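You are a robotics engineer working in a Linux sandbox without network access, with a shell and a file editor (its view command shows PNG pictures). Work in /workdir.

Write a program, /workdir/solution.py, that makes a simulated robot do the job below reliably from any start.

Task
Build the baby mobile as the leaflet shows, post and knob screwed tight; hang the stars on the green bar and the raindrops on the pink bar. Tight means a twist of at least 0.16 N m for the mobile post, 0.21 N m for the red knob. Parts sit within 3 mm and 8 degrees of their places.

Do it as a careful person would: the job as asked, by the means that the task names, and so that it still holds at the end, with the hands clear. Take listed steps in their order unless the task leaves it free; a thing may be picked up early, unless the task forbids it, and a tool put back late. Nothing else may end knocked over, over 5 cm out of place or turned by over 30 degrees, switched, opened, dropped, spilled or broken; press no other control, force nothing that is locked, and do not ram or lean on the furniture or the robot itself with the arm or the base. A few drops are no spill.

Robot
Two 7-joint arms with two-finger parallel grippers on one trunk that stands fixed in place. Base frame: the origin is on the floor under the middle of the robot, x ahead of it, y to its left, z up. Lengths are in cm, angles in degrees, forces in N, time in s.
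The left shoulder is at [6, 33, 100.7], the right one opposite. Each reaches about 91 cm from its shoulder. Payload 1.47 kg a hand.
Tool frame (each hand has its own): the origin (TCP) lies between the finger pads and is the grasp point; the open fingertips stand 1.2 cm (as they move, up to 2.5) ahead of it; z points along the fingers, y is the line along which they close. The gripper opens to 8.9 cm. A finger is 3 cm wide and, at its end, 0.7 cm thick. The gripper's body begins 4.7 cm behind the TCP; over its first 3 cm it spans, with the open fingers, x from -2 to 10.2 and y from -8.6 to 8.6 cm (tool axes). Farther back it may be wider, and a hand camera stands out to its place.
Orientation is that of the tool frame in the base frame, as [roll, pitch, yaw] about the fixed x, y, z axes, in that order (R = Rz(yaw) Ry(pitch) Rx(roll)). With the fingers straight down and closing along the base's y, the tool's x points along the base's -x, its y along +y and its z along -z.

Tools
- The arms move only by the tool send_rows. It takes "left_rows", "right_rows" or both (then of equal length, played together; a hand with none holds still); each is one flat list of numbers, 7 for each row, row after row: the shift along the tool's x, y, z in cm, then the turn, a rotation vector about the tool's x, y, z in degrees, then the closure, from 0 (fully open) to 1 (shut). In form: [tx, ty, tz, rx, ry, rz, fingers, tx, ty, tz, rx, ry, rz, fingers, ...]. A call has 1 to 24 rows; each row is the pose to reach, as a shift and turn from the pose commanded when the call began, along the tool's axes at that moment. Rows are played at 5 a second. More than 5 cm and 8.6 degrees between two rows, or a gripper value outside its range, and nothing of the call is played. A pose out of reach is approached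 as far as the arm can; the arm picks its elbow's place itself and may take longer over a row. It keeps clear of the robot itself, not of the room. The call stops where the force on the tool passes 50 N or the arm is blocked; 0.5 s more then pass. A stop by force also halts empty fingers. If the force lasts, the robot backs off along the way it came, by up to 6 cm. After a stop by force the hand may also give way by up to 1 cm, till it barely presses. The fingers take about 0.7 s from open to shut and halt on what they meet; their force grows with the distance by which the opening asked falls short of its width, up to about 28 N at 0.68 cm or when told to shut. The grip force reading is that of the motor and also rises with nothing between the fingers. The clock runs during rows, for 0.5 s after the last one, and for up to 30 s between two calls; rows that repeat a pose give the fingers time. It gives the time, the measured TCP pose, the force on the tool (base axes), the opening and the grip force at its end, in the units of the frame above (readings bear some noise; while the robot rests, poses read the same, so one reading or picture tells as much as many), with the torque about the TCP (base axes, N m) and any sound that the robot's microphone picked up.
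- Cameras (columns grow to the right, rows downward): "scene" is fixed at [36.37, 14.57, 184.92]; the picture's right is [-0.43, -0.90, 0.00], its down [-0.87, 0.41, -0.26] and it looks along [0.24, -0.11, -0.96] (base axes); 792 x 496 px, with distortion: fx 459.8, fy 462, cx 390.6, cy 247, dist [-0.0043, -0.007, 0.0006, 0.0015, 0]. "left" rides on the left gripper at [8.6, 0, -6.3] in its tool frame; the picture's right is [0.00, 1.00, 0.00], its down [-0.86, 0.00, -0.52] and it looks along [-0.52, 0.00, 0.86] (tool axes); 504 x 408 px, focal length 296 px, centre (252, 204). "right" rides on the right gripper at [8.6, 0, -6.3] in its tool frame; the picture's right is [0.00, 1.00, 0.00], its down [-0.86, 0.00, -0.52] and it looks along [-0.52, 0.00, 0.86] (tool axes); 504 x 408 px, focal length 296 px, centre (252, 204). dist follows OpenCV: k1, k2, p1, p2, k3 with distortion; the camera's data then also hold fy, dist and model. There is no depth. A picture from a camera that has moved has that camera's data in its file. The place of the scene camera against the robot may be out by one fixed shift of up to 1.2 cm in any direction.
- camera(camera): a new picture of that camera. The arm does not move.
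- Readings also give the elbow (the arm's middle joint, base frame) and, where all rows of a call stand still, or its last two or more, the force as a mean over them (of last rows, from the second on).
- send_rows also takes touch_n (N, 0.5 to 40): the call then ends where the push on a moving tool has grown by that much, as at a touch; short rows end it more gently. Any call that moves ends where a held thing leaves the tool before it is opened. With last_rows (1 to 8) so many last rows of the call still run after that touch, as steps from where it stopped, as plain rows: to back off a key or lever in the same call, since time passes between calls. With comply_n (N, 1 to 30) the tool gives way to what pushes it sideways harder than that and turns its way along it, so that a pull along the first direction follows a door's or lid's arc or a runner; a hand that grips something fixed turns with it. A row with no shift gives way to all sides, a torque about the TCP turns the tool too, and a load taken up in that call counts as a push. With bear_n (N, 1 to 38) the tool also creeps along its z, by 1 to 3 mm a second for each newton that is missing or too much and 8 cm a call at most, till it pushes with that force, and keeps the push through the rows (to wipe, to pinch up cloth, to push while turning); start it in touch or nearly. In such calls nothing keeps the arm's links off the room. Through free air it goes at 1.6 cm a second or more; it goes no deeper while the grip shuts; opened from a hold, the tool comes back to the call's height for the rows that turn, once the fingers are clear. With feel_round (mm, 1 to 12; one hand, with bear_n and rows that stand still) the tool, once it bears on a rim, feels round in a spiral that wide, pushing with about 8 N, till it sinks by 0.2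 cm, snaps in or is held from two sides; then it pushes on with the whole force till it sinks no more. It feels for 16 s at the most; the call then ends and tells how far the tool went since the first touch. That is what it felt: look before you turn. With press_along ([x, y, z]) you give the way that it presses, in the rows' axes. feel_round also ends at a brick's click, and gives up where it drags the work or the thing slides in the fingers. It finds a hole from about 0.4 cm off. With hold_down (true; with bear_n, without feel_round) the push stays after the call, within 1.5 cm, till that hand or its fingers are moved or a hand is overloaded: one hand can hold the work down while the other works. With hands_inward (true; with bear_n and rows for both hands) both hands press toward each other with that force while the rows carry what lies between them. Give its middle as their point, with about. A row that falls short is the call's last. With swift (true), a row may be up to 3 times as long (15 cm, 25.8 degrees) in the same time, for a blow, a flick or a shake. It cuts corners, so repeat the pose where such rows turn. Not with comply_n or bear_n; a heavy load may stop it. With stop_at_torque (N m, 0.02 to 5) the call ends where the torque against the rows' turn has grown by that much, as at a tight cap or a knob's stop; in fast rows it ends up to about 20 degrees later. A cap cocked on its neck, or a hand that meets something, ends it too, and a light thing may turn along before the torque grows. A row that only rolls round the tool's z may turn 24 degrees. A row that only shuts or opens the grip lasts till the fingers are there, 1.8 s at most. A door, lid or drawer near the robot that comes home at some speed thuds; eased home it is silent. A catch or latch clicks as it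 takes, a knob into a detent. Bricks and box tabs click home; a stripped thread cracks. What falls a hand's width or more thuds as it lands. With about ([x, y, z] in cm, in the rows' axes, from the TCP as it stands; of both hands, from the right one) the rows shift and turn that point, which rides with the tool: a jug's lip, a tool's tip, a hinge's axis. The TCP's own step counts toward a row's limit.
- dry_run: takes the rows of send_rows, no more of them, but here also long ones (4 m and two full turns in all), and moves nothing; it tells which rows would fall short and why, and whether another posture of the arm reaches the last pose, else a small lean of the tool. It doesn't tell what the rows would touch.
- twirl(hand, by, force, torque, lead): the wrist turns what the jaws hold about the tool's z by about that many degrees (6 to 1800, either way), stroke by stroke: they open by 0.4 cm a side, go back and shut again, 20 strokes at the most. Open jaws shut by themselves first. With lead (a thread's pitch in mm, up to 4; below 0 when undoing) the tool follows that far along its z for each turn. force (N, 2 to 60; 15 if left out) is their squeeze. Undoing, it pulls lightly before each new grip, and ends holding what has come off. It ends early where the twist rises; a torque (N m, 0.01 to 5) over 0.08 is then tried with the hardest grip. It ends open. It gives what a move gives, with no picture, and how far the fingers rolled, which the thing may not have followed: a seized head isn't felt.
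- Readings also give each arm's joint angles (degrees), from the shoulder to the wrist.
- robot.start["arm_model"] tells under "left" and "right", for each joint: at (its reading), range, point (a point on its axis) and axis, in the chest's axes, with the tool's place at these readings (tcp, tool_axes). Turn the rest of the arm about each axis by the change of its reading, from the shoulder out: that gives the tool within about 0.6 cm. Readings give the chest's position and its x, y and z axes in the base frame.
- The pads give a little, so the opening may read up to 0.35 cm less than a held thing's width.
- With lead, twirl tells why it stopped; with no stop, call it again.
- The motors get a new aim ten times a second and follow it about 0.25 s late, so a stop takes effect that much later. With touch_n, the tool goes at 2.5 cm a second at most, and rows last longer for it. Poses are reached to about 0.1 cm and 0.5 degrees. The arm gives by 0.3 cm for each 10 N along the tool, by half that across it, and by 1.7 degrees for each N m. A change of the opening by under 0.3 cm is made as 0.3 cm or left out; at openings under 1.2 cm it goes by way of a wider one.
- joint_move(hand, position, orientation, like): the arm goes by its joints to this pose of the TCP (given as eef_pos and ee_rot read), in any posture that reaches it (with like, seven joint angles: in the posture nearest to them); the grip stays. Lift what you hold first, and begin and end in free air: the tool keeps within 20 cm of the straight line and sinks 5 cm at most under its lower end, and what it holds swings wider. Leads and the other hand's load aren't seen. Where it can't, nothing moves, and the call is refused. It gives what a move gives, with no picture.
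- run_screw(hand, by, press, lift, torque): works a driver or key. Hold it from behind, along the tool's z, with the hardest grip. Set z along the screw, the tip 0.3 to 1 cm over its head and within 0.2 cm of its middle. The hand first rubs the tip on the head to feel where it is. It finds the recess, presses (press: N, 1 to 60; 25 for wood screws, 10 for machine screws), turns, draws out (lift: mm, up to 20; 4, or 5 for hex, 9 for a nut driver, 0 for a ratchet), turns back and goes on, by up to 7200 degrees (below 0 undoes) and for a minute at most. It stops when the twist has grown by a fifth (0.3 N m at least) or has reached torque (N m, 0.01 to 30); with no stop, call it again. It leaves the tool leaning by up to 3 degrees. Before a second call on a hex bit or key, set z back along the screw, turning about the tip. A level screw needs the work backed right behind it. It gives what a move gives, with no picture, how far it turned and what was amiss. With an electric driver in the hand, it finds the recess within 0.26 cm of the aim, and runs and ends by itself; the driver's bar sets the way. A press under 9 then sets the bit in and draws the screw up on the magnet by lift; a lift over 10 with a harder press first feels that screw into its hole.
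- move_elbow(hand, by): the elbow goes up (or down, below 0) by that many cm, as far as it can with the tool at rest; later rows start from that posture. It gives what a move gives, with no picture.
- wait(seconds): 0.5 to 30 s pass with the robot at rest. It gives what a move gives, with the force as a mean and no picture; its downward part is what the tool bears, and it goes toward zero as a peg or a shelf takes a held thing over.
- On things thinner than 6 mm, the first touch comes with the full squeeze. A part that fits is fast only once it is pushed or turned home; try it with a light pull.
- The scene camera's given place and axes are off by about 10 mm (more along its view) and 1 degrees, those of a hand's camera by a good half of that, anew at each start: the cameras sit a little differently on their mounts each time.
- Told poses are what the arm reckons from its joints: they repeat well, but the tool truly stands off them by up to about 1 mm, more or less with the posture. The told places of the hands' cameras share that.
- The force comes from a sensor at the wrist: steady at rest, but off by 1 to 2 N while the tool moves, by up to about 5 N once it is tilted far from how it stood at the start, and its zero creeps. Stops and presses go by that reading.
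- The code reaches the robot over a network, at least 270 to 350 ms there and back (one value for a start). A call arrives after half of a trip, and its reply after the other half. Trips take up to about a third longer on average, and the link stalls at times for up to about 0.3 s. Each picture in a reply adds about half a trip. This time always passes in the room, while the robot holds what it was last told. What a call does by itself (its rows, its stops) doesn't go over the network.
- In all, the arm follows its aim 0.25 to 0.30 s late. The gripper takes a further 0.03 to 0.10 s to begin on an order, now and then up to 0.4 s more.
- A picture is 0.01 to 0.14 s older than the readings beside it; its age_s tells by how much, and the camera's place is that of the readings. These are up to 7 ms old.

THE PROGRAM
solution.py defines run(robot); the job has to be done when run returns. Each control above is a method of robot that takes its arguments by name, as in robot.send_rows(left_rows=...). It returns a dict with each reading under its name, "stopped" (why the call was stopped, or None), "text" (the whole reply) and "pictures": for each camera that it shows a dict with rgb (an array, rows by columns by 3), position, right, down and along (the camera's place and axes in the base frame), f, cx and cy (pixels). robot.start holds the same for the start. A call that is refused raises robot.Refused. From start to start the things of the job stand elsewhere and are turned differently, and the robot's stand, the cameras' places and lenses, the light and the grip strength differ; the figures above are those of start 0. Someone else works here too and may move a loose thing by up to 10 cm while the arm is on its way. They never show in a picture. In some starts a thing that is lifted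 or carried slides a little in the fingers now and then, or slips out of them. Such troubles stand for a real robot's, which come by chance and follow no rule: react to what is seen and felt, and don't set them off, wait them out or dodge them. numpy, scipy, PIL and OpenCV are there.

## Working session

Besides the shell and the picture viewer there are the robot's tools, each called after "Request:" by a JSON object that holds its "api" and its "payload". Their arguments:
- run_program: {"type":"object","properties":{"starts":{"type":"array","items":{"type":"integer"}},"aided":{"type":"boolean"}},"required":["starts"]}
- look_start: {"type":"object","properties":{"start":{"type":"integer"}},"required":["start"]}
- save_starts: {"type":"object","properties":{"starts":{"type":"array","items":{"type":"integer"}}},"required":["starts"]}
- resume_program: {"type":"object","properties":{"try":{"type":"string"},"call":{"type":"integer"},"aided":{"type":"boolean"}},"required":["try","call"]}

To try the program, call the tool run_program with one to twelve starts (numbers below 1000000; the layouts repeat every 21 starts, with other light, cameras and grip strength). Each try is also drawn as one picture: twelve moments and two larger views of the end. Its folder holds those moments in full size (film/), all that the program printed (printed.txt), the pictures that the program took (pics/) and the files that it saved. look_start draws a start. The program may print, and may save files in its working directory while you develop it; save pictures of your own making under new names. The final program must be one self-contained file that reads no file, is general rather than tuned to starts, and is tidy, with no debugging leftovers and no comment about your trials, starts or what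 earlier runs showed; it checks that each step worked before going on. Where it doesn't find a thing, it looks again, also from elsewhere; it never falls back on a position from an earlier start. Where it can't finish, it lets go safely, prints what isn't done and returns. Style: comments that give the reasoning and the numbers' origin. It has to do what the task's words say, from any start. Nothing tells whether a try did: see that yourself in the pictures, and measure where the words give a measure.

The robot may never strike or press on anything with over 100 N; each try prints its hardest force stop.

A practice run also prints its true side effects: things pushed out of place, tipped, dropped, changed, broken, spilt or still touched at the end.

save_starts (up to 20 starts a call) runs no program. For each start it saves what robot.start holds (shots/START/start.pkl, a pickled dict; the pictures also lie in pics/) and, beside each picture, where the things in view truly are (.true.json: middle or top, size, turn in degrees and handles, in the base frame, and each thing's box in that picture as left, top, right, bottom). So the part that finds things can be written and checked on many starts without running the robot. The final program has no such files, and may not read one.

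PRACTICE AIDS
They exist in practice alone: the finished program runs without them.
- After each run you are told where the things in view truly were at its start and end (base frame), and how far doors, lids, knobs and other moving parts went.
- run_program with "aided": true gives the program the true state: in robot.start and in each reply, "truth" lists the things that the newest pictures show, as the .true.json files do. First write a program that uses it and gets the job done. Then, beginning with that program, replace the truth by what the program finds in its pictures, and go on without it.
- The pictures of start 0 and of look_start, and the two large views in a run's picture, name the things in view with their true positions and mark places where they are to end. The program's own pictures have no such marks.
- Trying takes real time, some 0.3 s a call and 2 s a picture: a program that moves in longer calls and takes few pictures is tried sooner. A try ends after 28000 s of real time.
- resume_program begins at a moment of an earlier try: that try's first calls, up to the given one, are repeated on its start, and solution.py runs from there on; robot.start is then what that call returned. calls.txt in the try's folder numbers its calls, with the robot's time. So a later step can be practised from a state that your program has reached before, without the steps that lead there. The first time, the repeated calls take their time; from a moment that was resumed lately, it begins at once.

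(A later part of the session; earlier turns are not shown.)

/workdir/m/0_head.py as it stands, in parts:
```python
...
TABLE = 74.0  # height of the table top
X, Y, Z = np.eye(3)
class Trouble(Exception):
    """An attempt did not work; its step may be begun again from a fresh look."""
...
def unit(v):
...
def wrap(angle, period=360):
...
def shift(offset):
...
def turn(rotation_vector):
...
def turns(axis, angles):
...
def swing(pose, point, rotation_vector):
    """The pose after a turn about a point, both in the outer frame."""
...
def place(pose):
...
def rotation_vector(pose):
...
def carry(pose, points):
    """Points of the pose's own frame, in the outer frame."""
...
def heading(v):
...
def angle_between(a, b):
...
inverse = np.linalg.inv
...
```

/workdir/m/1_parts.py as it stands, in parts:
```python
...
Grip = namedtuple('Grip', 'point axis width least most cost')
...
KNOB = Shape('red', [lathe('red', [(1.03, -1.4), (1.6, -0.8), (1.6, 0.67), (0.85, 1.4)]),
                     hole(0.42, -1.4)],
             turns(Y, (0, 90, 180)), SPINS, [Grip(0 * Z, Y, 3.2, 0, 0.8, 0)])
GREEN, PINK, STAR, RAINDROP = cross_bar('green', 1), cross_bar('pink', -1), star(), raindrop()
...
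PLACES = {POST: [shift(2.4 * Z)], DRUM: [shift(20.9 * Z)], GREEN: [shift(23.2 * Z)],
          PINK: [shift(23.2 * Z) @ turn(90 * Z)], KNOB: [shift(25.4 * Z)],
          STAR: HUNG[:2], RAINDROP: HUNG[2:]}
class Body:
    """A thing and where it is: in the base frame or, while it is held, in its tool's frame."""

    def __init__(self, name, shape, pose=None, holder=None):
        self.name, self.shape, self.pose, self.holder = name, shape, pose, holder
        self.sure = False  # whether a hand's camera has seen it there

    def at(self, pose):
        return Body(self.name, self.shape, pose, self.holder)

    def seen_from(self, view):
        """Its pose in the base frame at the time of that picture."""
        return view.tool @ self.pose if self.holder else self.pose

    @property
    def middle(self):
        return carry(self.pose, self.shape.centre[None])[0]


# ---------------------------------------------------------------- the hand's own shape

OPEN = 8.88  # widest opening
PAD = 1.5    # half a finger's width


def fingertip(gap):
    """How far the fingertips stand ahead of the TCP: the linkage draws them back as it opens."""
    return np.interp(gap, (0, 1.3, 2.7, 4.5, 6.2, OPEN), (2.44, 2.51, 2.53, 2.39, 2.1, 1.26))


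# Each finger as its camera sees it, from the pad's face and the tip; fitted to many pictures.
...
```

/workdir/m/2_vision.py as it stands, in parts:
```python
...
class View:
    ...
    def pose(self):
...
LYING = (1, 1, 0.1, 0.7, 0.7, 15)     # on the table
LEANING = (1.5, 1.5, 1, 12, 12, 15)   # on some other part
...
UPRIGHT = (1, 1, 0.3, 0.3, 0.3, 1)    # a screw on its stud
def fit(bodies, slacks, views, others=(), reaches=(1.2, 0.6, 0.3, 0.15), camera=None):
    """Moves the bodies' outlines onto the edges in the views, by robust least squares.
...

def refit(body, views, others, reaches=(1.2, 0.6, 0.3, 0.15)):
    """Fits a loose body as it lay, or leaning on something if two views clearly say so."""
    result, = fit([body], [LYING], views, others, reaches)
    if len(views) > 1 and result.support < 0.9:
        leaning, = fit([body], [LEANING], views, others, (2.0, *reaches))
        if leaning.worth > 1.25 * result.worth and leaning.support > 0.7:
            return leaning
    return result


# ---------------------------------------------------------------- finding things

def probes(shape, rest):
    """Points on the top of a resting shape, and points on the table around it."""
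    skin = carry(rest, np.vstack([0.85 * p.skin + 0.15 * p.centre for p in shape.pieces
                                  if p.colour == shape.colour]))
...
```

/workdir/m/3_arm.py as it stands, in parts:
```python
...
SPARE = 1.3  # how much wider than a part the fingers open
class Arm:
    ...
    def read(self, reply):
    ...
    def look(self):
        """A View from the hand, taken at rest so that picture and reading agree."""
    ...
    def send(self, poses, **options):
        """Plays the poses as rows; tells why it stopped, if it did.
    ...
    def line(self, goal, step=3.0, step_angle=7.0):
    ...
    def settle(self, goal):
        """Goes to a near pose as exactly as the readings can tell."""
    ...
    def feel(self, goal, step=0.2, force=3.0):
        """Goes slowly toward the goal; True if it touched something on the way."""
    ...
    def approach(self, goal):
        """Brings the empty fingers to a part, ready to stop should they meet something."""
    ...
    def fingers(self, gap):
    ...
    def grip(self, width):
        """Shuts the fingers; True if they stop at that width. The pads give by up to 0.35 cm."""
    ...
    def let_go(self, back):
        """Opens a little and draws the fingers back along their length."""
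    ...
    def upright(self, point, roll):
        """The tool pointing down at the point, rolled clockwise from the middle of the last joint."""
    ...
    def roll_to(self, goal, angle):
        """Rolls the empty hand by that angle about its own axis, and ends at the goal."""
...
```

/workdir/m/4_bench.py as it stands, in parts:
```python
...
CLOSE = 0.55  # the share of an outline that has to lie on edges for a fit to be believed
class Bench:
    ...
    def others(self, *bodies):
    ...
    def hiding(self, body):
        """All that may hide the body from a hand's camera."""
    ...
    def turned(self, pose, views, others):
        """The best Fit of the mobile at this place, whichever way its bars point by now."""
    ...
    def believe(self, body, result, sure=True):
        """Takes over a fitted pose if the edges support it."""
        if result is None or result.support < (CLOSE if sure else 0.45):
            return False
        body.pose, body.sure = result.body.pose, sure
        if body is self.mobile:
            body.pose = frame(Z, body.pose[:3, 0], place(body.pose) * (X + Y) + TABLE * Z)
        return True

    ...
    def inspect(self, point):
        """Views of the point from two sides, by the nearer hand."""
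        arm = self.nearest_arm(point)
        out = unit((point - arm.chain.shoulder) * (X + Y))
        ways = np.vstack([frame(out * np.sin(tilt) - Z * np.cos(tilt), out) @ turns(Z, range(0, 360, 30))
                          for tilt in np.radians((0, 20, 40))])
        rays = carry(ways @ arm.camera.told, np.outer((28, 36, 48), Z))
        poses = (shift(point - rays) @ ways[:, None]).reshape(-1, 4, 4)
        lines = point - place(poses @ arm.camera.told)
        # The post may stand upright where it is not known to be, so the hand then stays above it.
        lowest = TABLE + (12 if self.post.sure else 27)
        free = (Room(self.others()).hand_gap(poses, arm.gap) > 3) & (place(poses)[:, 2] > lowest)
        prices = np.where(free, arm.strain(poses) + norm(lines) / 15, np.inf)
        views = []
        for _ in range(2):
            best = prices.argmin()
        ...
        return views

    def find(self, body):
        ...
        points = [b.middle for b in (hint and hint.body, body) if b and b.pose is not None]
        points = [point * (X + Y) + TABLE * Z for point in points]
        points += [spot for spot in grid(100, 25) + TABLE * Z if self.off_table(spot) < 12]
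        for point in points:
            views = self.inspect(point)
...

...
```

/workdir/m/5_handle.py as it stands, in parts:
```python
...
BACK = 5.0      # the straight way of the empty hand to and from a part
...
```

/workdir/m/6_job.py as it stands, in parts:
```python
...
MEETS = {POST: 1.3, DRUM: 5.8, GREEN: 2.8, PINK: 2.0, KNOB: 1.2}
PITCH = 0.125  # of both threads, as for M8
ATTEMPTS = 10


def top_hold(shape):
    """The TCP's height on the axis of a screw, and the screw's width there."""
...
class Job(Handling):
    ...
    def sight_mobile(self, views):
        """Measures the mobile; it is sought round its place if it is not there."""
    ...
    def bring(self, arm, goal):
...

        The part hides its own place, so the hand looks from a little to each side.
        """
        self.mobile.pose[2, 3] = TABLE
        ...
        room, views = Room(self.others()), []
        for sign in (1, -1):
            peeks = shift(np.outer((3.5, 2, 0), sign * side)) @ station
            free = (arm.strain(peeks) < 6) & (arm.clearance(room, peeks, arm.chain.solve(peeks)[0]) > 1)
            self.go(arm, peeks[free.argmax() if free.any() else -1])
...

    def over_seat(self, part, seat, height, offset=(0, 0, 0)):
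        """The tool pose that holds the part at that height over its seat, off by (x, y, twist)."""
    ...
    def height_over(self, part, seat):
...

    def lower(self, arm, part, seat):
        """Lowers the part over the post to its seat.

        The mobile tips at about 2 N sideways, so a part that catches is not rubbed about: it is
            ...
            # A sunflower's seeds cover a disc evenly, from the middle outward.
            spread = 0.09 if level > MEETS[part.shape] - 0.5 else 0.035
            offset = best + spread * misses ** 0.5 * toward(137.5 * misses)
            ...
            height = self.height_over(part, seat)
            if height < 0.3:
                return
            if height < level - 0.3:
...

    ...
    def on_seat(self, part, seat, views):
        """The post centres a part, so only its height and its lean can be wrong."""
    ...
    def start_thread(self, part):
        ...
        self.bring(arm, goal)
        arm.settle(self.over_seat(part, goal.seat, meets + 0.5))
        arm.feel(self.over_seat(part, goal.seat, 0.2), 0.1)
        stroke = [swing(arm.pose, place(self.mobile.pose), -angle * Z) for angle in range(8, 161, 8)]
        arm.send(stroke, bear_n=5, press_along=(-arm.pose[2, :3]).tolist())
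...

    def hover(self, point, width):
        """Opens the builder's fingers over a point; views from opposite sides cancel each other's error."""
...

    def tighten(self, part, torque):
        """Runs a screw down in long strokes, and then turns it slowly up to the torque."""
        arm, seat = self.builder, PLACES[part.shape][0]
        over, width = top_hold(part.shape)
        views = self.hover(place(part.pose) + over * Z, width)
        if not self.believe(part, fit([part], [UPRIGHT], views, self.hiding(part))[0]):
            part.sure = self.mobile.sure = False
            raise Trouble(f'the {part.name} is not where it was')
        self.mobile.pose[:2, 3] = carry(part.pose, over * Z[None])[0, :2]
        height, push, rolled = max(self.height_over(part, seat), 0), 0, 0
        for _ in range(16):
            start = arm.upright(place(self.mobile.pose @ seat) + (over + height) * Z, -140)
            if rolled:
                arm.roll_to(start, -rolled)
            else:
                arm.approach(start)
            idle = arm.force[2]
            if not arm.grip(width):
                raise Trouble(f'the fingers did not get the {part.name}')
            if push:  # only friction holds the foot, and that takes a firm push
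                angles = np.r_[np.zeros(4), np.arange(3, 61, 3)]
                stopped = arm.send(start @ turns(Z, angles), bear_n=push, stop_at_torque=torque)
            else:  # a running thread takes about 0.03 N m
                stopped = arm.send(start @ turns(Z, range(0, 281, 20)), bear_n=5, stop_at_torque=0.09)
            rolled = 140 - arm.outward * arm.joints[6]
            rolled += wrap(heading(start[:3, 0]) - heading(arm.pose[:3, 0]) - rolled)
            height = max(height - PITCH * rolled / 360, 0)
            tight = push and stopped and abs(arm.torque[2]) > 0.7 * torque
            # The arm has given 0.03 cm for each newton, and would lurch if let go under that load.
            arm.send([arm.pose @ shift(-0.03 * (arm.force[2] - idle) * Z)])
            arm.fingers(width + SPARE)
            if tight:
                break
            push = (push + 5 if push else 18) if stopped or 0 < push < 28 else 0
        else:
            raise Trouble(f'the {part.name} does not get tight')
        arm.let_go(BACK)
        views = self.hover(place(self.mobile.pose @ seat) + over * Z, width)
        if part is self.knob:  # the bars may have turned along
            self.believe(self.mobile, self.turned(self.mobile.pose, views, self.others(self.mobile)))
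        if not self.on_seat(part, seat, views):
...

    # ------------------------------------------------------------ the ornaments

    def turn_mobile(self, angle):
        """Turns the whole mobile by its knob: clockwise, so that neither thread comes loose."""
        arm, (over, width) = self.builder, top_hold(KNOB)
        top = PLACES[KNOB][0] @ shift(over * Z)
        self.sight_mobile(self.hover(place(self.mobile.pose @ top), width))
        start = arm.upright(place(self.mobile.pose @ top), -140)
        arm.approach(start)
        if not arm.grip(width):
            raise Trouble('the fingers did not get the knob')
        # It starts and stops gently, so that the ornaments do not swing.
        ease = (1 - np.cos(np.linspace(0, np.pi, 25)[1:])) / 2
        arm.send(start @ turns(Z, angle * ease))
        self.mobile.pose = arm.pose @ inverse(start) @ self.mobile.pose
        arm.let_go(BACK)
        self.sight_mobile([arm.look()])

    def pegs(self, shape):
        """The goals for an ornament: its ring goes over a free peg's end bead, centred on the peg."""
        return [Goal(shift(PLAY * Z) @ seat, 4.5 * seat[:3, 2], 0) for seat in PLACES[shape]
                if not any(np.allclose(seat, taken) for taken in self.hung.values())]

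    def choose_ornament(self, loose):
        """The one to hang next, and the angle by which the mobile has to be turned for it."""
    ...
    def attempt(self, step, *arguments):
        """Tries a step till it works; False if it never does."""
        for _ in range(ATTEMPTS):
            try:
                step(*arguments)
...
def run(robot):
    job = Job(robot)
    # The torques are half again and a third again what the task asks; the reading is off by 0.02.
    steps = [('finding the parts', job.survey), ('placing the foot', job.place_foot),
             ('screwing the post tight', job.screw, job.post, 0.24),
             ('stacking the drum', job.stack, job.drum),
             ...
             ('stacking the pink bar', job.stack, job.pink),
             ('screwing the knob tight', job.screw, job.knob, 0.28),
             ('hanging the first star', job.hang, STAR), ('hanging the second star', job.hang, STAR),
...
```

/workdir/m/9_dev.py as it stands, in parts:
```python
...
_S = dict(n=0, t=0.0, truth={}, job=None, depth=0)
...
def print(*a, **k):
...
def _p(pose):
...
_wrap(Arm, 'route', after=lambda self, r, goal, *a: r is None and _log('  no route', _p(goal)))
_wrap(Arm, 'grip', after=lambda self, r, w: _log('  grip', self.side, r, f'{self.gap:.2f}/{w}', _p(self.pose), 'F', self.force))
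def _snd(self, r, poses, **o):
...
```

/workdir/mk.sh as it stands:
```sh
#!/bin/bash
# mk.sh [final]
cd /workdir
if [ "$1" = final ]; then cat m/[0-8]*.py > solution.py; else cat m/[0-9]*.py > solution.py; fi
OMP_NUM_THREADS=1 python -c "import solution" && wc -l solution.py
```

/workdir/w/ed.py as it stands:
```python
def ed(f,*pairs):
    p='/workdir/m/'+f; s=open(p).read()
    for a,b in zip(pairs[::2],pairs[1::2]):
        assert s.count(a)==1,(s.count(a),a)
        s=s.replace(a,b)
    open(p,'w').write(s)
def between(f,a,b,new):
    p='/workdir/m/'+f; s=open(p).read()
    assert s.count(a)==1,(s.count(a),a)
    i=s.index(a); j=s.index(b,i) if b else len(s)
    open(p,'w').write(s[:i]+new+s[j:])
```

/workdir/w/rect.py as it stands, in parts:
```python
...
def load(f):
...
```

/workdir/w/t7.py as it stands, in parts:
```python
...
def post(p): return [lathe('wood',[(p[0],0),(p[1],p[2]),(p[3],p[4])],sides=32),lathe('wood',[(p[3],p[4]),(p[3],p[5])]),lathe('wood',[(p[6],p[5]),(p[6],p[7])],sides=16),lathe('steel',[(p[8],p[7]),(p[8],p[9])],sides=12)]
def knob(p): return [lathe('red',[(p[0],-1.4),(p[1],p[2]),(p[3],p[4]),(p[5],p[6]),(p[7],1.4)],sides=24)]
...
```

```bash
cd /workdir; cat > w/x2.py <<'E'
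arm=job.builder; over,width=top_hold(KNOB)
def tr():
    robot.camera(camera='left'); print('      ',[(t['name'][:10],t['yaw'],t['centre']) for t in _S['truth'] if 'foot' in t['name'] or 'knob' in t['name'] or 'pink' in t['name']], _S['last']['left_finger_force'])
views=job.hover(place(job.knob.pose)+over*Z,width)
job.believe(job.knob, fit([job.knob],[UPRIGHT],views,job.hiding(job.knob))[0])
pt=carry(job.knob.pose,over*Z[None])[0]; pt[2]=99.4+over+0.25
start=arm.upright(pt,-140)
arm.approach(start); print('idle',arm.force,arm.torque,over); arm.grip(width); tr()
for k in range(4):
    s=arm.send(arm.pose@turns(Z,(15,30,45,60)),bear_n=4,stop_at_torque=0.09); tr()
    if s or arm.torque[2]>0.1: break
for push in (2,4,6,8,10,12):
    for k in range(5):
        arm.send(arm.pose@turns(Z,(0,0,2,4) if k==0 else (2,4)),bear_n=push); tr()
    arm.send([arm.pose@shift(-0.03*arm.force[2]*Z)]); arm.fingers(width+SPARE)
    arm.roll_to(start, -wrap(heading(start[:3,0])-heading(arm.pose[:3,0])-100)-100); print('idle',arm.force,arm.torque); arm.grip(width)
arm.fingers(width+SPARE); arm.let_go(5)
E
echo '{"resume":["/workdir/runs/017_start1/state_702.pkl"],"exp":"/workdir/w/x2.py"}' > w/cfg.json
```

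```text
(no output)
```

Request:
{"api": "resume_program", "payload": {"try": "017_start1", "call": 702, "aided": true}}

```text
start 1: the program ran to its end; ended at 1271 s after 15 calls; force stops 0; side effects: mob knob is still touched; picture: runs/020_start1/film.png
truly, at the start (base frame, cm): mobile foot middle [59.3, 4.0, 75.9], turned 12.0 degrees; mobile drum middle [71.2, 40.8, 75.5], turned -175.0 degrees; green cross bar middle [52.3, 29.5, 74.8], turned 79.0 degrees; pink cross bar middle [59.9, 33.7, 74.8], turned 90.0 degrees; wooden star middle [56.5, -15.1, 74.8], turned -95.0 degrees; wooden star middle [70.6, -22.1, 74.8], turned -86.0 degrees; wooden raindrop middle [59.2, -27.3, 74.8], turned -70.0 degrees; wooden raindrop middle [69.0, -12.5, 74.8], turned -91.0 degrees; mobile post middle [78.3, 28.0, 75.6], turned 163.0 degrees; red knob middle [72.2, 17.9, 75.4], turned -134.0 degrees
truly, at the end (base frame, cm): mobile foot middle [59.2, 3.1, 75.9], turned -100.0 degrees; mobile drum middle [59.2, 3.1, 94.9], turned -20.0 degrees; green cross bar middle [59.2, 3.1, 97.2], turned -162.0 degrees; pink cross bar middle [59.2, 3.1, 97.2], turned 109.0 degrees; wooden star middle [56.5, -15.1, 74.8], turned -95.0 degrees; wooden star middle [70.6, -22.1, 74.8], turned -86.0 degrees; wooden raindrop middle [59.2, -27.3, 74.8], turned -70.0 degrees; wooden raindrop middle [69.0, -12.5, 74.8], turned -91.0 degrees; mobile post middle [59.1, 3.1, 87.8], turned -151.0 degrees; red knob middle [59.1, 3.1, 99.4], turned -9.0 degrees; leaflet middle [95.3, -10.3, 87.3], turned -76.0 degrees
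```

```bash
cd /workdir; cat runs/020_start1/log.txt | cut -c1-250
```

```text
resumed /workdir/runs/017_start1/state_702.pkl 1.3256679645725977
[711 1263s]   believe knob True sup 0.90 n 113 [59.15  3.12 99.37] [  0.4   0.2 -74.5]  err [-0.05  0.02 -0.04] tyaw -9.0 ttilt 0
idle [0.  0.5 0.4] [-0.07 -0.02  0.01] 1.691111111111111
[716 1271s]   grip left True 3.19/3.2 [ 59.16   3.07 101.36] [179.8  -0.2 110.6] F [0.5 0.6 0.6]
Traceback (most recent call last):
  File "solution.py", line 2101, in run
    try: exec(open(_CFG['exp']).read(), dict(globals(), job=job, robot=robot))
         ~~~~^^^^^^^^^^^^^^^^^^^^^^^^^^^^^^^^^^^^^^^^^^^^^^^^^^^^^^^^^^^^^^^^^
  File "<string>", line 8, in <module>
  File "<string>", line 3, in tr
KeyError: 'left_finger_force'
```

```bash
cd /workdir; sed -i "s/, _S\['last'\]\['left_finger_force'\])/)/" w/x2.py
```

```text
(no output)
```

Request:
{"api": "resume_program", "payload": {"try": "017_start1", "call": 702, "aided": true}}

```text
start 1: the program ran to its end; ended at 1384 s after 121 calls; force stops 0; side effects: none; picture: runs/021_start1/film.png
truly, at the start (base frame, cm): mobile foot middle [59.3, 4.0, 75.9], turned 12.0 degrees; mobile drum middle [71.2, 40.8, 75.5], turned -175.0 degrees; green cross bar middle [52.3, 29.5, 74.8], turned 79.0 degrees; pink cross bar middle [59.9, 33.7, 74.8], turned 90.0 degrees; wooden star middle [56.5, -15.1, 74.8], turned -95.0 degrees; wooden star middle [70.6, -22.1, 74.8], turned -86.0 degrees; wooden raindrop middle [59.2, -27.3, 74.8], turned -70.0 degrees; wooden raindrop middle [69.0, -12.5, 74.8], turned -91.0 degrees; mobile post middle [78.3, 28.0, 75.6], turned 163.0 degrees; red knob middle [72.2, 17.9, 75.4], turned -134.0 degrees
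truly, at the end (base frame, cm): mobile foot middle [59.1, 3.1, 75.9], turned -100.0 degrees; mobile drum middle [59.1, 3.1, 94.9], turned -21.0 degrees; green cross bar middle [59.2, 3.1, 97.2], turned -162.0 degrees; pink cross bar middle [59.2, 3.1, 97.2], turned 109.0 degrees; wooden star middle [56.5, -15.1, 74.8], turned -95.0 degrees; wooden star middle [70.6, -22.1, 74.8], turned -86.0 degrees; wooden raindrop middle [59.2, -27.3, 74.8], turned -70.0 degrees; wooden raindrop middle [69.0, -12.5, 74.8], turned -91.0 degrees; mobile post middle [59.1, 3.1, 87.8], turned -151.0 degrees; red knob middle [59.1, 3.1, 99.4], turned -64.0 degrees; leaflet middle [95.3, -10.3, 87.3], turned -76.0 degrees
```

```bash
cd /workdir; w/L 021_start1 0 9999 | cut -c1-250; grep -v "^\[" runs/021_start1/log.txt | head -0
```

```text
resumed /workdir/runs/017_start1/state_702.pkl 1.3256679645725977
[711] knob 0.89 n 111 [59.15 3.12 99.35] [0.4 0.2 -74.5] err [-0.05 0.02 -0.06] ty -9.0 tt 0
idle [-0.2 0.8 0.4] [-0.11 -0.04 0.01] 1.691111111111111
[716] grip left True 3.19/3.2 [59.17 3.13 101.34] [179.8 -0.4 111.] F [-1.2 0.3 0.7]
 [(mobile foo, -100.0, [59.2, 3.1, 75.9]), (pink cross, 109.0, [59.2, 3.1, 97.2]), (red knob, -9.0, [59.2, 3.1, 99.4])]
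[718] send {bear_n: 4, stop_at_torque: 0.09} stopped in row 3 (left hand): the torque grew by t [59.17 3.15 101.33] [179.8 -0.2 79.4] F [-0.4 0.3 0.4] T [-0.11 -0.03 -0.0
 [(mobile foo, -100.0, [59.2, 3.1, 75.9]), (pink cross, 109.0, [59.2, 3.1, 97.2]), (red knob, -40.0, [59.2, 3.1, 99.4])]
[720] send {bear_n: 2} [59.17 3.14 101.33] [179.8 -0.2 75.9] F [-0.5 0.4 3.1] T [-0.08 -0.02 0.13] 
 [(mobile foo, -100.0, [59.2, 3.1, 75.9]), (pink cross, 109.0, [59.2, 3.1, 97.2]), (red knob, -44.0, [59.2, 3.1, 99.4])]
[722] send {bear_n: 2} [59.16 3.15 101.33] [179.8 -0.2 72.] F [0.3 0.4 3.] T [-0.1 0.02 0.17] 
 [(mobile foo, -100.0, [59.2, 3.1, 75.9]), (pink cross, 109.0, [59.2, 3.1, 97.2]), (red knob, -48.0, [59.1, 3.1, 99.4])]
[724] send {bear_n: 2} [59.17 3.15 101.33] [179.9 -0.2 67.9] F [0.3 0.1 0.9] T [-0.11 -0.06 0.23] 
 [(mobile foo, -100.0, [59.2, 3.1, 75.9]), (pink cross, 109.0, [59.2, 3.1, 97.2]), (red knob, -52.0, [59.1, 3.1, 99.4])]
[726] send {bear_n: 2} [59.18 3.15 101.31] [179.8 -0.2 64.] F [-0.3 0.8 2.7] T [-0.07 -0.03 0.18] 
 [(mobile foo, -100.0, [59.2, 3.1, 75.9]), (pink cross, 109.0, [59.2, 3.1, 97.2]), (red knob, -52.0, [59.2, 3.1, 99.4])]
[728] send {bear_n: 2} [59.17 3.15 101.3] [179.8 -0.2 59.9] F [0.4 0.9 1.] T [-0.11 -0.02 0.11] 
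 [(mobile foo, -100.0, [59.2, 3.1, 75.9]), (pink cross, 109.0, [59.2, 3.1, 97.2]), (red knob, -52.0, [59.1, 3.1, 99.4])]
idle [0. 0.5 0.6] [-0.07 -0.01 0.]
[736] grip left True 3.12/3.2 [59.15 3.1 101.32] [-180. 0. 110.7] F [0.7 0.9 0.8]
[737] send {bear_n: 4} [59.16 3.11 101.32] [180. 0.2 107.3] F [-0.6 0.6 4.6] T [-0.1 0.02 0.29] 
 [(mobile foo, -100.0, [59.2, 3.1, 75.9]), (pink cross, 109.0, [59.2, 3.1, 97.2]), (red knob, -55.0, [59.2, 3.1, 99.4])]
[739] send {bear_n: 4} [59.16 3.11 101.32] [180. 0.2 103.6] F [-0.6 0.1 4.8] T [-0.08 0.07 0.34] 
 [(mobile foo, -100.0, [59.2, 3.1, 75.9]), (pink cross, 109.0, [59.2, 3.1, 97.2]), (red knob, -59.0, [59.2, 3.1, 99.4])]
[741] send {bear_n: 4} [59.14 3.12 101.31] [179.9 0. 99.6] F [0.6 -0.6 3.4] T [-0.16 0.02 0.39] 
 [(mobile foo, -100.0, [59.1, 3.1, 75.9]), (pink cross, 109.0, [59.2, 3.1, 97.2]), (red knob, -62.0, [59.1, 3.1, 99.4])]
[743] send {bear_n: 4} [59.14 3.11 101.29] [179.9 0.1 95.4] F [-0.6 0.6 3.8] T [-0.09 -0.01 0.36] 
 [(mobile foo, -100.0, [59.1, 3.1, 75.9]), (pink cross, 109.0, [59.2, 3.1, 97.2]), (red knob, -63.0, [59.1, 3.1, 99.4])]
[745] send {bear_n: 4} [59.15 3.1 101.3] [179.9 -0.1 91.1] F [-0.7 0.3 3.9] T [-0.11 -0.07 0.28] 
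 [(mobile foo, -100.0, [59.1, 3.1, 75.9]), (pink cross, 109.0, [59.2, 3.1, 97.2]), (red knob, -63.0, [59.1, 3.1, 99.4])]
idle [-0.3 1.2 0.6] [-0.15 -0.06 0.]
[753] grip left True 3.17/3.2 [59.13 3.11 101.36] [-180. 0. 110.7] F [1.4 1.2 0.8]
[754] send {bear_n: 6} [59.14 3.09 101.33] [179.9 0. 106.9] F [0.2 0.4 5.2] T [-0.13 -0.01 0.03] 
 [(mobile foo, -100.0, [59.1, 3.1, 75.9]), (pink cross, 109.0, [59.2, 3.1, 97.2]), (red knob, -63.0, [59.1, 3.1, 99.4])]
[756] send {bear_n: 6} [59.13 3.09 101.29] [179.6 0. 103.] F [0.2 0.6 5.5] T [-0.14 0.02 0.11] 
 [(mobile foo, -100.0, [59.1, 3.1, 75.9]), (pink cross, 109.0, [59.2, 3.1, 97.2]), (red knob, -63.0, [59.1, 3.1, 99.4])]
[758] send {bear_n: 6} [59.15 3.09 101.24] [179.7 0.1 99.6] F [0.1 0.6 5.2] T [-0.12 -0.03 0.34] 
 [(mobile foo, -100.0, [59.1, 3.1, 75.9]), (pink cross, 109.0, [59.2, 3.1, 97.2]), (red knob, -63.0, [59.1, 3.1, 99.4])]
[760] send {bear_n: 6} [59.14 3.08 101.2] [179.6 -0.1 95.4] F [0.5 0.7 5.3] T [-0.1 0. 0.32] 
 [(mobile foo, -100.0, [59.1, 3.1, 75.9]), (pink cross, 109.0, [59.2, 3.1, 97.2]), (red knob, -63.0, [59.1, 3.1, 99.4])]
[762] send {bear_n: 6} [59.13 3.12 101.15] [179.7 0.1 91.5] F [0.4 0.7 5.6] T [-0.14 0.01 0.25] 
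 [(mobile foo, -100.0, [59.1, 3.1, 75.9]), (pink cross, 109.0, [59.2, 3.1, 97.2]), (red knob, -63.0, [59.1, 3.1, 99.4])]
idle [0.2 0.7 0.8] [-0.1 0.01 0.01]
[770] grip left True 3.17/3.2 [59.12 3.14 101.31] [-179.9 -0.2 111.] F [1. 1.1 0.8]
[771] send {bear_n: 8} [59.15 3.11 101.26] [179.9 -0.1 107.] F [-1. 1.8 6.9] T [-0.13 0.06 0.05] 
 [(mobile foo, -100.0, [59.1, 3.1, 75.9]), (pink cross, 109.0, [59.2, 3.1, 97.2]), (red knob, -63.0, [59.2, 3.1, 99.4])]
[773] send {bear_n: 8} [59.15 3.13 101.2] [179.8 0.1 103.1] F [-0.3 0.7 6.6] T [-0.12 -0.06 0.05] 
 [(mobile foo, -100.0, [59.1, 3.1, 75.9]), (pink cross, 109.0, [59.2, 3.1, 97.2]), (red knob, -63.0, [59.1, 3.1, 99.4])]
[775] send {bear_n: 8} [59.15 3.11 101.15] [179.9 0.1 99.4] F [-0.6 1.3 6.3] T [-0.07 -0.04 0.25] 
 [(mobile foo, -100.0, [59.1, 3.1, 75.9]), (pink cross, 109.0, [59.2, 3.1, 97.2]), (red knob, -64.0, [59.1, 3.1, 99.4])]
[777] send {bear_n: 8} [59.12 3.12 101.1] [179.6 0.2 95.6] F [0.3 0.9 6.9] T [-0.12 0.01 0.28] 
 [(mobile foo, -100.0, [59.1, 3.1, 75.9]), (pink cross, 109.0, [59.2, 3.1, 97.2]), (red knob, -64.0, [59.1, 3.1, 99.4])]
[779] send {bear_n: 8} [59.13 3.12 101.05] [179.8 0. 91.8] F [0. 0.2 6.9] T [-0.1 0.02 0.27] 
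 [(mobile foo, -100.0, [59.1, 3.1, 75.9]), (pink cross, 109.0, [59.2, 3.1, 97.2]), (red knob, -64.0, [59.1, 3.1, 99.4])]
idle [0.1 0.2 0.8] [-0.03 0. 0.01]
[787] grip left True 3.17/3.2 [59.12 3.15 101.27] [179.9 -0.1 110.2] F [-0.1 0.8 0.8]
[788] send {bear_n: 10} [59.17 3.1 101.21] [179.7 0.2 106.3] F [-2.7 1.6 8.8] T [-0.11 0.11 -0.02] 
 [(mobile foo, -100.0, [59.1, 3.1, 75.9]), (pink cross, 109.0, [59.2, 3.1, 97.2]), (red knob, -64.0, [59.2, 3.1, 99.4])]
[790] send {bear_n: 10} [59.17 3.1 101.14] [179.8 0.4 102.6] F [-3. 1.5 9.3] T [-0.05 0.1 0.06] 
 [(mobile foo, -100.0, [59.1, 3.1, 75.9]), (pink cross, 109.0, [59.2, 3.1, 97.2]), (red knob, -64.0, [59.2, 3.1, 99.4])]
[792] send {bear_n: 10} [59.16 3.09 101.09] [179.8 0.6 98.9] F [-1.2 0.4 8.6] T [-0.12 0.07 0.34] 
 [(mobile foo, -100.0, [59.1, 3.1, 75.9]), (pink cross, 109.0, [59.2, 3.1, 97.2]), (red knob, -64.0, [59.2, 3.1, 99.4])]
[794] send {bear_n: 10} [59.16 3.08 100.98] [179.9 0.4 94.8] F [-1.5 0. 9.1] T [-0.09 0.02 0.3] 
 [(mobile foo, -100.0, [59.1, 3.1, 75.9]), (pink cross, 109.0, [59.2, 3.1, 97.2]), (red knob, -64.0, [59.2, 3.1, 99.4])]
[796] send {bear_n: 10} [59.16 3.09 100.88] [179.5 0.5 90.7] F [-1.5 0.1 9.2] T [-0.07 0.08 0.21] 
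 [(mobile foo, -100.0, [59.1, 3.1, 75.9]), (pink cross, 109.0, [59.2, 3.1, 97.2]), (red knob, -64.0, [59.2, 3.1, 99.4])]
idle [0.2 0.6 0.6] [-0.09 0.01 0.]
[804] grip left True 3.17/3.2 [59.15 3.16 101.33] [-179.6 -0.1 110.8] F [-0.1 0.8 0.7]
[805] send {bear_n: 12} [59.19 3.13 101.25] [-179.9 0.3 107.] F [-2.7 1.9 11.1] T [-0.11 0.11 0.] 
 [(mobile foo, -100.0, [59.1, 3.1, 75.9]), (pink cross, 109.0, [59.2, 3.1, 97.2]), (red knob, -64.0, [59.2, 3.1, 99.4])]
[807] send {bear_n: 12} [59.16 3.1 101.13] [179.6 0.5 103.] F [-1.4 0.8 10.1] T [-0.12 0.05 -0.02] 
 [(mobile foo, -100.0, [59.1, 3.1, 75.9]), (pink cross, 109.0, [59.2, 3.1, 97.2]), (red knob, -64.0, [59.2, 3.1, 99.4])]
[809] send {bear_n: 12} [59.17 3.1 101.05] [179.9 0.4 99.2] F [-0.9 0.5 9.9] T [-0.1 0.06 0.28] 
 [(mobile foo, -100.0, [59.1, 3.1, 75.9]), (pink cross, 109.0, [59.2, 3.1, 97.2]), (red knob, -64.0, [59.2, 3.1, 99.4])]
[811] send {bear_n: 12} [59.16 3.09 100.92] [179.6 0.2 95.2] F [-1.3 0.9 10.3] T [-0.12 0.02 0.22] 
 [(mobile foo, -100.0, [59.1, 3.1, 75.9]), (pink cross, 109.0, [59.2, 3.1, 97.2]), (red knob, -64.0, [59.2, 3.1, 99.4])]
[813] send {bear_n: 12} [59.17 3.07 100.8] [-180. 0.3 91.] F [-1.3 0.2 9.4] T [-0.13 0.05 0.23] 
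 [(mobile foo, -100.0, [59.1, 3.1, 75.9]), (pink cross, 109.0, [59.2, 3.1, 97.2]), (red knob, -64.0, [59.2, 3.1, 99.4])]
idle [0. 0.7 0.7] [-0.1 0. 0.]
[821] grip left True 3.17/3.2 [59.17 3.1 101.37] [-179.8 -0.2 110.5] F [-0.3 0.4 0.9]
```

```bash
cd /workdir; python - <<'E'
exec(open('w/ed.py').read())
between('6_job.py', "    def tighten(self, part, torque):", "    # ------------------------------------------------------------ the ornaments", '''    def tighten(self, part, torque):
        """Turns a screw, stroke by stroke, till the wrist has felt more than that twist."""
        arm, seat = self.builder, PLACES[part.shape][0]
        over, width = top_hold(part.shape)
        views = self.hover(place(part.pose) + over * Z, width)
        if not self.believe(part, fit([part], [UPRIGHT], views, self.hiding(part))[0]):
            part.sure = self.mobile.sure = False
            raise Trouble(f'the {part.name} is not where it was')
        self.mobile.pose[:2, 3] = carry(part.pose, over * Z[None])[0, :2]
        height, rolled, twists = max(self.height_over(part, seat), 0), 0, []
        for _ in range(16):
            start = arm.upright(place(self.mobile.pose @ seat) + (over + height) * Z, -140)
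            if rolled:
                arm.roll_to(start, -rolled)
            else:
                arm.approach(start)
            # Only friction holds the foot, so the hand pushes, and harder if the twist falls short.
            rolled, twist = self.stroke(arm, width, min(5 + 2 * len(twists), 11), torque + 0.07)
            height = max(height - PITCH * rolled / 360, 0)
            twists += [twist] if twist > STIFF else []
            # The reading is good to 0.02 N m. A weak grip may not give all of the margin aimed at.
            if max(twists, default=0) > torque + (0.07 if len(twists) < 3 else 0.03):
                break
        else:
            raise Trouble(f'the {part.name} does not get tight')
        arm.let_go(BACK)
        views = self.hover(place(self.mobile.pose @ seat) + over * Z, width)
        if part is self.knob:  # the bars may have turned along
            self.believe(self.mobile, self.turned(self.mobile.pose, views, self.others(self.mobile)))
        if not self.on_seat(part, seat, views):
            raise Trouble(f'the {part.name} is tight but not on its seat')

    def stroke(self, arm, width, push, enough):
        """Grips a screw, turns it and lets go; returns the angle and the highest twist read.

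        The pads slip at about 0.3 N m and would then roll the mobile sideways. So the hand turns
        fast only while the thread runs freely; else by steps of 4 degrees, each adding 0.06 N m.
        """
        idle, weight, top = arm.torque[2], arm.force[2], arm.pose[2, 3]
        rolled, twists, steps = 0, [0], 4
        held = arm.grip(width)
        while held and rolled < (290 if steps else 230) and max(twists) < enough:
            before = arm.pose
            if steps:
                stopped = arm.send(before @ turns(Z, (2, 4)), bear_n=push)
                twists.append(arm.torque[2] - idle)
            else:
                stopped = arm.send(before @ turns(Z, (15, 30, 45, 60)), bear_n=push, stop_at_torque=STIFF)
            steps = 4 if stopped or arm.torque[2] - idle > STIFF else max(steps - 1, 0)
            rolled += rotation_vector(inverse(before) @ arm.pose)[2]
            held = arm.gap > width - 0.5
            # Slipping pads also sink, and must not come to rub on the bar under the knob.
            if np.greater(twists, STIFF).sum() > 8 or top - arm.pose[2, 3] > 0.45:
                break
        if not held:
            self.mobile.sure = False
            raise Trouble('the screw is not between the fingers')
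        # The arm has given 0.03 cm for each newton, and would lurch if let go under that load.
        arm.send([arm.pose @ shift(-0.03 * (arm.force[2] - weight) * Z)])
        arm.fingers(width + SPARE)
        return rolled, max(twists)

''')
ed('6_job.py', "ATTEMPTS = 10\n", "STIFF = 0.09   # a twist that tells of the seat; a running thread takes about 0.03 N m\nATTEMPTS = 10\n",
"    # The torques are half again and a third again what the task asks; the reading is off by 0.02.\n", "",
"job.post, 0.24)", "job.post, 0.16)", "job.knob, 0.28)", "job.knob, 0.21)",
"""        arm.settle(self.over_seat(part, goal.seat, meets + 0.5))
        arm.feel(self.over_seat(part, goal.seat, 0.2), 0.1)
""", """        self.lower(arm, part, goal.seat, meets - 0.4)
""",
'''    def lower(self, arm, part, seat):
        """Lowers the part over the post to its seat.
''', '''    def lower(self, arm, part, seat, home=0.3):
        """Lowers the part over the stud or the post till it rests less than home over its seat.
''',
"            if height < 0.3:\n", "            if height < home:\n",
"spread = 0.09 if level > MEETS[part.shape] - 0.5 else 0.035", "spread = 0.11 if level > MEETS[part.shape] - 0.5 else 0.04",
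"""        The part hides its own place, so the hand looks from a little to each side.
""", """        The part hides its own place, so the hand looks from a little to each side. The post, wood
        like the foot, only stands out against the table.
""",
"""        for sign in (1, -1):
            peeks = shift(np.outer((3.5, 2, 0), sign * side)) @ station
""", """        for sign in (1, -1):
            peeks = shift(np.outer((11, 8) * (arm.held is self.post) + (3.5, 2, 0), sign * side)) @ station
""")
between('6_job.py', "    def turn_mobile(self, angle):", "    def pegs(self, shape):", '''    def turn_mobile(self, angle):
        """Turns the whole mobile by its knob: clockwise, so that neither thread comes loose."""
        arm, (over, width) = self.builder, top_hold(KNOB)
        top = PLACES[KNOB][0] @ shift(over * Z)
        self.sight_mobile(self.hover(place(self.mobile.pose @ top), width))
        start = arm.upright(place(self.mobile.pose @ top), -angle / 2)
        arm.roll_to(shift(3.5 * Z) @ start, 140 - angle / 2)
        arm.approach(start)
        if not arm.grip(width):
            self.mobile.sure = False
            raise Trouble('the fingers did not get the knob')
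        # The foot would drag with as much twist as the pads hold, so it is lifted just clear.
        arm.line(shift(0.6 * Z) @ start, 0.15)
        # It starts and stops gently, so that the ornaments do not swing.
        ease = (1 - np.cos(np.linspace(0, np.pi, 25)[1:])) / 2
        arm.send(arm.pose @ turns(Z, angle * ease))
        arm.feel(start @ turn(angle * Z) @ shift(0.1 * Z), 0.1, 5)
        self.mobile.pose = self.mobile.pose @ turn(-angle * Z)
        arm.let_go(BACK)
        self.sight_mobile([arm.look()])

''')
ed('1_parts.py', "[Grip(0 * Z, Y, 3.2, 0, 0.8, 0)]", "[Grip(0 * Z, Y, 3.2, 0, 0.6, 0)]",
'''    @property
    def middle(self):
        return carry(self.pose, self.shape.centre[None])[0]
''', '''    @property
    def middle(self):
        return carry(self.pose, self.shape.centre[None])[0]

    @property
    def height(self):
        """Of its lowest point over the table."""
        return carry(self.pose, self.shape.corners)[:, 2].min() - TABLE

    def laid_flat(self):
        """As it would lie on the table, on the stable side that is nearest to its pose."""
        ups = (self.shape.rests[:, None] @ self.shape.twins)[..., 2, :3].reshape(-1, 3) @ self.pose[:3, :3].T
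        up = ups[ups[:, 2].argmax()]
        level = self.at(swing(self.pose, self.middle, unit(np.cross(up, Z)) * angle_between(up, Z)))
        return self.at(shift(-level.height * Z) @ level.pose)
''')
between('2_vision.py', "def refit(body, views", "# ---------------------------------------------------------------- finding things", '''def refit(body, views, others, reaches=(1.2, 0.6, 0.3, 0.15)):
    """Fits a loose body flat on the table, or on something else if the edges clearly say so."""
    flat = body.laid_flat()
    result, = fit([flat], [LYING], views, others, reaches)
    if result.support < 0.9 and abs(flat.middle[2] - body.middle[2]) > 0.2:
        raised, = fit([body], [LYING], views, others, reaches)
        result = raised if raised.worth > 1.1 * result.worth else result
    if result.support < 0.9 and len(views) > 1:
        leaning, = fit([body], [LEANING], views, others, (2.0, *reaches))
        if leaning.worth > 1.25 * result.worth and leaning.support > 0.7 and leaning.body.height > -0.25:
            return leaning
    return result


''')
ed('4_bench.py', "if result is None or result.support < (CLOSE if sure else 0.45):", "if result is None or sure and result.support < CLOSE:",
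'''        """Takes over a fitted pose if the edges support it."""''', '''        """Takes over a fitted pose: for sure if the edges support it, else only as a hint."""''',
'''        # The post may stand upright where it is not known to be, so the hand then stays above it.
        lowest = TABLE + (12 if self.post.sure else 27)
''', '''        # While the place of the post or of the mobile is in doubt, the hand stays above their height.
        lowest = TABLE + (12 if self.post.sure and self.mobile.sure else 31)
''',
'''        points = [point * (X + Y) + TABLE * Z for point in points]
''', '''        points = [point * (X + Y) + TABLE * Z for point in points]
        self.believe(body, hint, sure=False)
''')
ed('6_job.py', '''        for _ in range(ATTEMPTS):
            try:''', '''        for number in range(ATTEMPTS):
            if number % 3 == 2:  # what keeps failing may rest on a wrong belief
                for body in self.others():
                    body.sure = False
            try:''')
ed('9_dev.py', "f'{self.gap:.2f}/{w}', _p(self.pose)", "f'{self.gap:.2f}/{w}', _S['last'].get(self.side + '_finger_force'), _p(self.pose)")
E
echo '{"views":1}' > w/cfg.json; ./mk.sh; cat w/lay.py; cat w/u3.py
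```

```text
2155 solution.py
exec(open('/workdir/w/dev.py').read())
import json
COL=dict(wood=(90,160,220),white=(255,255,255),shade=(255,255,255),green=(60,180,60),pink=(200,150,255),red=(30,30,220),yellow=(0,220,255),blue=(230,140,50),paper=(190,200,200),steel=(80,80,80),hole=(0,0,0),mask=(150,160,160))
def top(B,title='',s=3.4):
    im=np.full((int(85*s),int(125*s),3),110,np.uint8)
    px=lambda P:np.int32(np.c_[(65-P[:,1])*s,(115-P[:,0])*s])
    for y in(33,-33):
        for r in(64.5,72): cv2.circle(im,tuple(px(np.array([[6,y]]))[0].tolist()),int(r*s),(60,60,60),1)
    for b in B:
        for p in b.shape.pieces: cv2.fillConvexPoly(im,cv2.convexHull(px(carry(b.pose,p.corners))),COL[p.colour])
    cv2.putText(im,title,(5,20),0,.7,(0,0,0),2); return im
def layout(st): return truth_bodies(json.load(open(f'/workdir/shots/{st}/pics/000_scene.true.json'))['things'])
if __name__=='__main__' and 'lay' in sys.argv[0]:
    sheet([top(layout(s),str(s)) for s in range(21)],4,'w/a.jpg')
exec(open('/workdir/w/dv.py').read())
for run,name in (('017_start9','knob'),('017_start14','pink')):
    j=st(run); b=getattr(j,name); print(run,_p(b.pose),_p(j.mobile.pose))
    for arm in j.arms:
        for tag,room in (('all',Room(j.others(b))),('nomobile',Room(j.others(b,j.mobile))),('empty',Room([]))):
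            h=j.ways_to_take(arm,b,room,holds_of(b.shape)); print(arm.side,tag,h.count,h.prices[:1],_p(b.pose@h.poses[0]) if h.count else '')
# hanging without turning
j=st('017_start1',700); 
j.add_to_mobile(j.knob,PLACES[KNOB][0])
for yaw in range(0,180,15):
    j.mobile.pose=shift((59,3,74))@turn(yaw*Z); s=''
    t0=time.time()
    for shape in (STAR,RAINDROP):
        for g in j.pegs(shape):
            for b in [b for b in j.bodies if b.shape is shape]:
                p=j.plan(b,Errand(j.arms,[g],False),Room(j.others(b)))
                s+=f' {p[0].side[0]}{p[2].prices[0]:4.1f}' if p else '  --- '
            s+=' |'
    print(yaw,s,round(time.time()-t0,1))
```

```bash
cd /workdir; python - <<'E'
exec(open('w/ed.py').read())
ed('6_job.py', "self.stroke(arm, width, min(", "self.stroke(part, min(",
"def stroke(self, arm, width, push, enough):", "def stroke(self, part, push, enough):",
"        idle, weight, top = arm.torque[2]", "        arm, width = self.builder, top_hold(part.shape)[1]\n        idle, weight, top = arm.torque[2]",
"""            self.mobile.sure = False
            raise Trouble('the screw is not between the fingers')""", """            part.sure = self.mobile.sure = False
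            raise Trouble(f'the {part.name} is not between the fingers')""")
E
./mk.sh; cat w/dev.py | head -60; cat w/dbg.py
```

```text
2156 solution.py
import pickle,glob,time,sys,os,json
exec(''.join(open(f).read() for f in sorted(glob.glob('/workdir/m/[0-8]*.py'))))
np.set_printoptions(precision=2,suppress=True,linewidth=170)
exec(open('/workdir/w/dbg.py').read())
def fingers_of(gap): return [Body('f',s,shift((0,d*gap/2,fingertip(gap))),True) for s,d in zip(FINGERS,(-1,1))]
def survey(st,side):
    d=f'/workdir/runs/014_start{st}/'
    TB=[b for b in truth_bodies(pickle.load(open(d+'scene.pkl','rb'))['truth'])]
    D=[pickle.load(open(d+f'{side}{k}.pkl','rb')) for k in range(8)]
    cam=Camera(D[0]['pic'],D[0]['tool'])
    return TB,cam,[View(x['pic'],cam,x['tool'],fingers_of(x['gap'])) for x in D]
def truth_bodies(T):
    out=[]
    for t in T:
        n=t['name']; c=np.array(t['centre'],float); yaw=t['yaw']
        if 'foot' in n: b=Body('foot',FOOT,shift([c[0],c[1],t['foot_top_z'][0]]))
        elif 'post' in n: b=Body('post',POST,shift(c)@turn(Z*yaw)@turn(Y*(93.5 if t['tilt']==94 else t['tilt']))@shift(-11.4*Z))
        elif 'drum' in n: b=Body('drum',DRUM,shift(c))
        elif 'knob' in n: b=Body('knob',KNOB,shift(c))
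        elif 'green' in n: b=Body('green',GREEN,shift(c)@turn(Z*yaw))
        elif 'pink' in n: b=Body('pink',PINK,shift(c)@turn(Z*yaw))
        elif 'star' in n: b=Body('star',STAR,shift(c)@turn(Z*(yaw+90))@shift(X*2.4))
        elif 'rain' in n: b=Body('drop',RAINDROP,shift(c)@turn(Z*(yaw+90))@shift(X*2.97))
        elif 'leaf' in n: b=Body('leaflet',LEAFLET,shift([c[0],c[1],TABLE])@turn(Z*yaw)@shift(-Y*9.65))
        out.append(b)
    return out
def draw(view,bodies,others=(),s=2,search=True,crop=False):
    im=cv2.resize(np.clip(view.rgb*128,0,255).astype(np.uint8)[:,:,::-1],None,fx=s,fy=s,interpolation=cv2.INTER_CUBIC).copy()
    allp=[]
    for b in bodies:
        o=Outline(view,b,[x for x in (*bodies,*others) if x is not b])
        if not len(o.edges): continue
        l,px,n=o.projected(); l,n,off,m=o.search(0.15); sc=view.matrix[0,0]/l[:,2]; allp.append(px)
        ag=m*ramp(np.abs(off)-0.04*sc,2,1)
        for p,a in zip(px,ag): cv2.circle(im,tuple(int(round(v*8)) for v in (p+.5)*s-.5),8,(255,255,0) if a>.5 else (255,0,255),-1,shift=3)
    if crop and allp:
        P=np.vstack(allp)*s; a=np.maximum(P.min(0)-25,0).astype(int); b=(P.max(0)+25).astype(int); im=im[a[1]:b[1],a[0]:b[0]]
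    return im
def sheet(ims,cols,name):
    h=max(i.shape[0] for i in ims); w=max(i.shape[1] for i in ims)
    ims=[cv2.copyMakeBorder(i,0,h-i.shape[0],0,w-i.shape[1],0) for i in ims]
    while len(ims)%cols: ims.append(np.zeros_like(ims[0]))
    cv2.imwrite(name,np.vstack([np.hstack(ims[i:i+cols]) for i in range(0,len(ims),cols)]),[1,90])
```

Request:
{"api": "run_program", "payload": {"starts": [1,3,4], "aided": true}}

```text
start 1: the program ran to its end; ended at 1570 s after 913 calls; force stops 0; side effects: none; picture: runs/022_start1/film.png
truly, at the start (base frame, cm): mobile foot middle [59.3, 4.0, 75.9], turned 12.0 degrees; mobile drum middle [71.2, 40.8, 75.5], turned -175.0 degrees; green cross bar middle [52.3, 29.5, 74.8], turned 79.0 degrees; pink cross bar middle [59.9, 33.7, 74.8], turned 90.0 degrees; wooden star middle [56.5, -15.1, 74.8], turned -95.0 degrees; wooden star middle [70.6, -22.1, 74.8], turned -86.0 degrees; wooden raindrop middle [59.2, -27.3, 74.8], turned -70.0 degrees; wooden raindrop middle [69.0, -12.5, 74.8], turned -91.0 degrees; mobile post middle [78.3, 28.0, 75.6], turned 163.0 degrees; red knob middle [72.2, 17.9, 75.4], turned -134.0 degrees
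truly, at the end (base frame, cm): mobile foot middle [58.7, 3.2, 75.9], turned 1.0 degrees; mobile drum middle [58.7, 3.2, 94.9], turned 148.0 degrees; green cross bar middle [58.8, 3.2, 97.2], turned -4.0 degrees; pink cross bar middle [58.8, 3.2, 97.2], turned -96.0 degrees; wooden star middle [70.1, 2.4, 94.0], turned 86.0 degrees; wooden star middle [47.5, 4.1, 93.9], turned -94.0 degrees; wooden raindrop middle [60.0, 14.6, 93.4], turned 174.0 degrees; wooden raindrop middle [57.7, -8.2, 93.4], turned -6.0 degrees; mobile post middle [58.7, 3.2, 87.8], turned -43.0 degrees; red knob middle [58.7, 3.2, 99.4], turned 91.0 degrees

start 3: the program ran to its end; ended at 1871 s after 1073 calls; force stops 0; side effects: none; picture: runs/022_start3/film.png
truly, at the start (base frame, cm): mobile foot middle [62.2, -7.1, 75.9], turned -156.0 degrees; mobile drum middle [85.5, 25.6, 75.5], turned 71.0 degrees; green cross bar middle [53.8, 23.6, 74.8], turned 78.0 degrees; pink cross bar middle [73.7, 33.9, 74.8], turned -95.0 degrees; wooden star middle [58.8, -22.9, 74.8], turned -70.0 degrees; wooden star middle [70.3, -30.0, 74.8], turned -90.0 degrees; wooden raindrop middle [70.7, -38.9, 74.8], turned -75.0 degrees; wooden raindrop middle [71.8, -21.7, 74.8], turned -87.0 degrees; mobile post middle [87.1, -0.1, 75.6], turned 26.0 degrees; red knob middle [69.4, 7.5, 75.4], turned 142.0 degrees; leaflet middle [88.7, -41.4, 87.3], turned -91.0 degrees
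truly, at the end (base frame, cm): mobile foot middle [58.6, 28.6, 75.9], turned 43.0 degrees; mobile drum middle [58.7, 28.5, 94.9], turned -62.0 degrees; green cross bar middle [58.7, 28.5, 97.2], turned -167.0 degrees; pink cross bar middle [58.7, 28.5, 97.2], turned -77.0 degrees; wooden star middle [69.9, 31.0, 93.9], turned 102.0 degrees; wooden star middle [47.3, 26.0, 93.9], turned -77.0 degrees; wooden raindrop middle [56.1, 39.7, 93.4], turned -166.0 degrees; wooden raindrop middle [61.3, 17.7, 93.4], turned 13.0 degrees; mobile post middle [58.6, 28.6, 87.8], turned -8.0 degrees; red knob middle [58.6, 28.6, 99.4], turned 161.0 degrees
solution.py:2076: UserWarning: Gimbal lock detected. Setting third angle to zero since it is not possible to uniquely determine all angles.
  if after: after(self, r, *a, **k)

start 4: the program ran to its end; ended at 745 s after 393 calls; force stops 0; side effects: none; picture: runs/022_start4/film.png
truly, at the start (base frame, cm): mobile foot middle [63.3, -7.3, 75.9], turned 106.0 degrees; mobile drum middle [80.1, 20.3, 75.5], turned -78.0 degrees; green cross bar middle [59.3, 19.0, 74.8], turned -89.0 degrees; pink cross bar middle [65.2, 21.0, 74.8], turned -90.0 degrees; wooden star middle [62.3, -23.3, 74.8], turned -89.0 degrees; wooden star middle [80.3, -36.8, 74.8], turned -77.0 degrees; wooden raindrop middle [67.1, -34.6, 74.8], turned -115.0 degrees; wooden raindrop middle [75.9, -21.6, 74.8], turned -106.0 degrees; mobile post middle [71.7, 15.6, 75.6], turned -102.0 degrees; red knob middle [79.2, 0.3, 75.4], turned 50.0 degrees
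truly, at the end (base frame, cm): mobile foot middle [63.2, 11.5, 75.9], turned 97.0 degrees; mobile drum middle [63.1, 11.5, 94.9], turned -77.0 degrees; green cross bar middle [90.1, 9.8, 74.8], turned 0.0 degrees; pink cross bar middle [80.1, -10.0, 74.8], turned -150.0 degrees; wooden star middle [62.3, -23.3, 74.8], turned -89.0 degrees; wooden star middle [80.3, -36.8, 74.8], turned -77.0 degrees; wooden raindrop middle [67.1, -34.6, 74.8], turned -115.0 degrees; wooden raindrop middle [75.9, -21.6, 74.8], turned -106.0 degrees; mobile post middle [63.2, 11.5, 87.8], turned -171.0 degrees; red knob middle [79.2, 0.3, 75.4], turned 50.0 degrees
```

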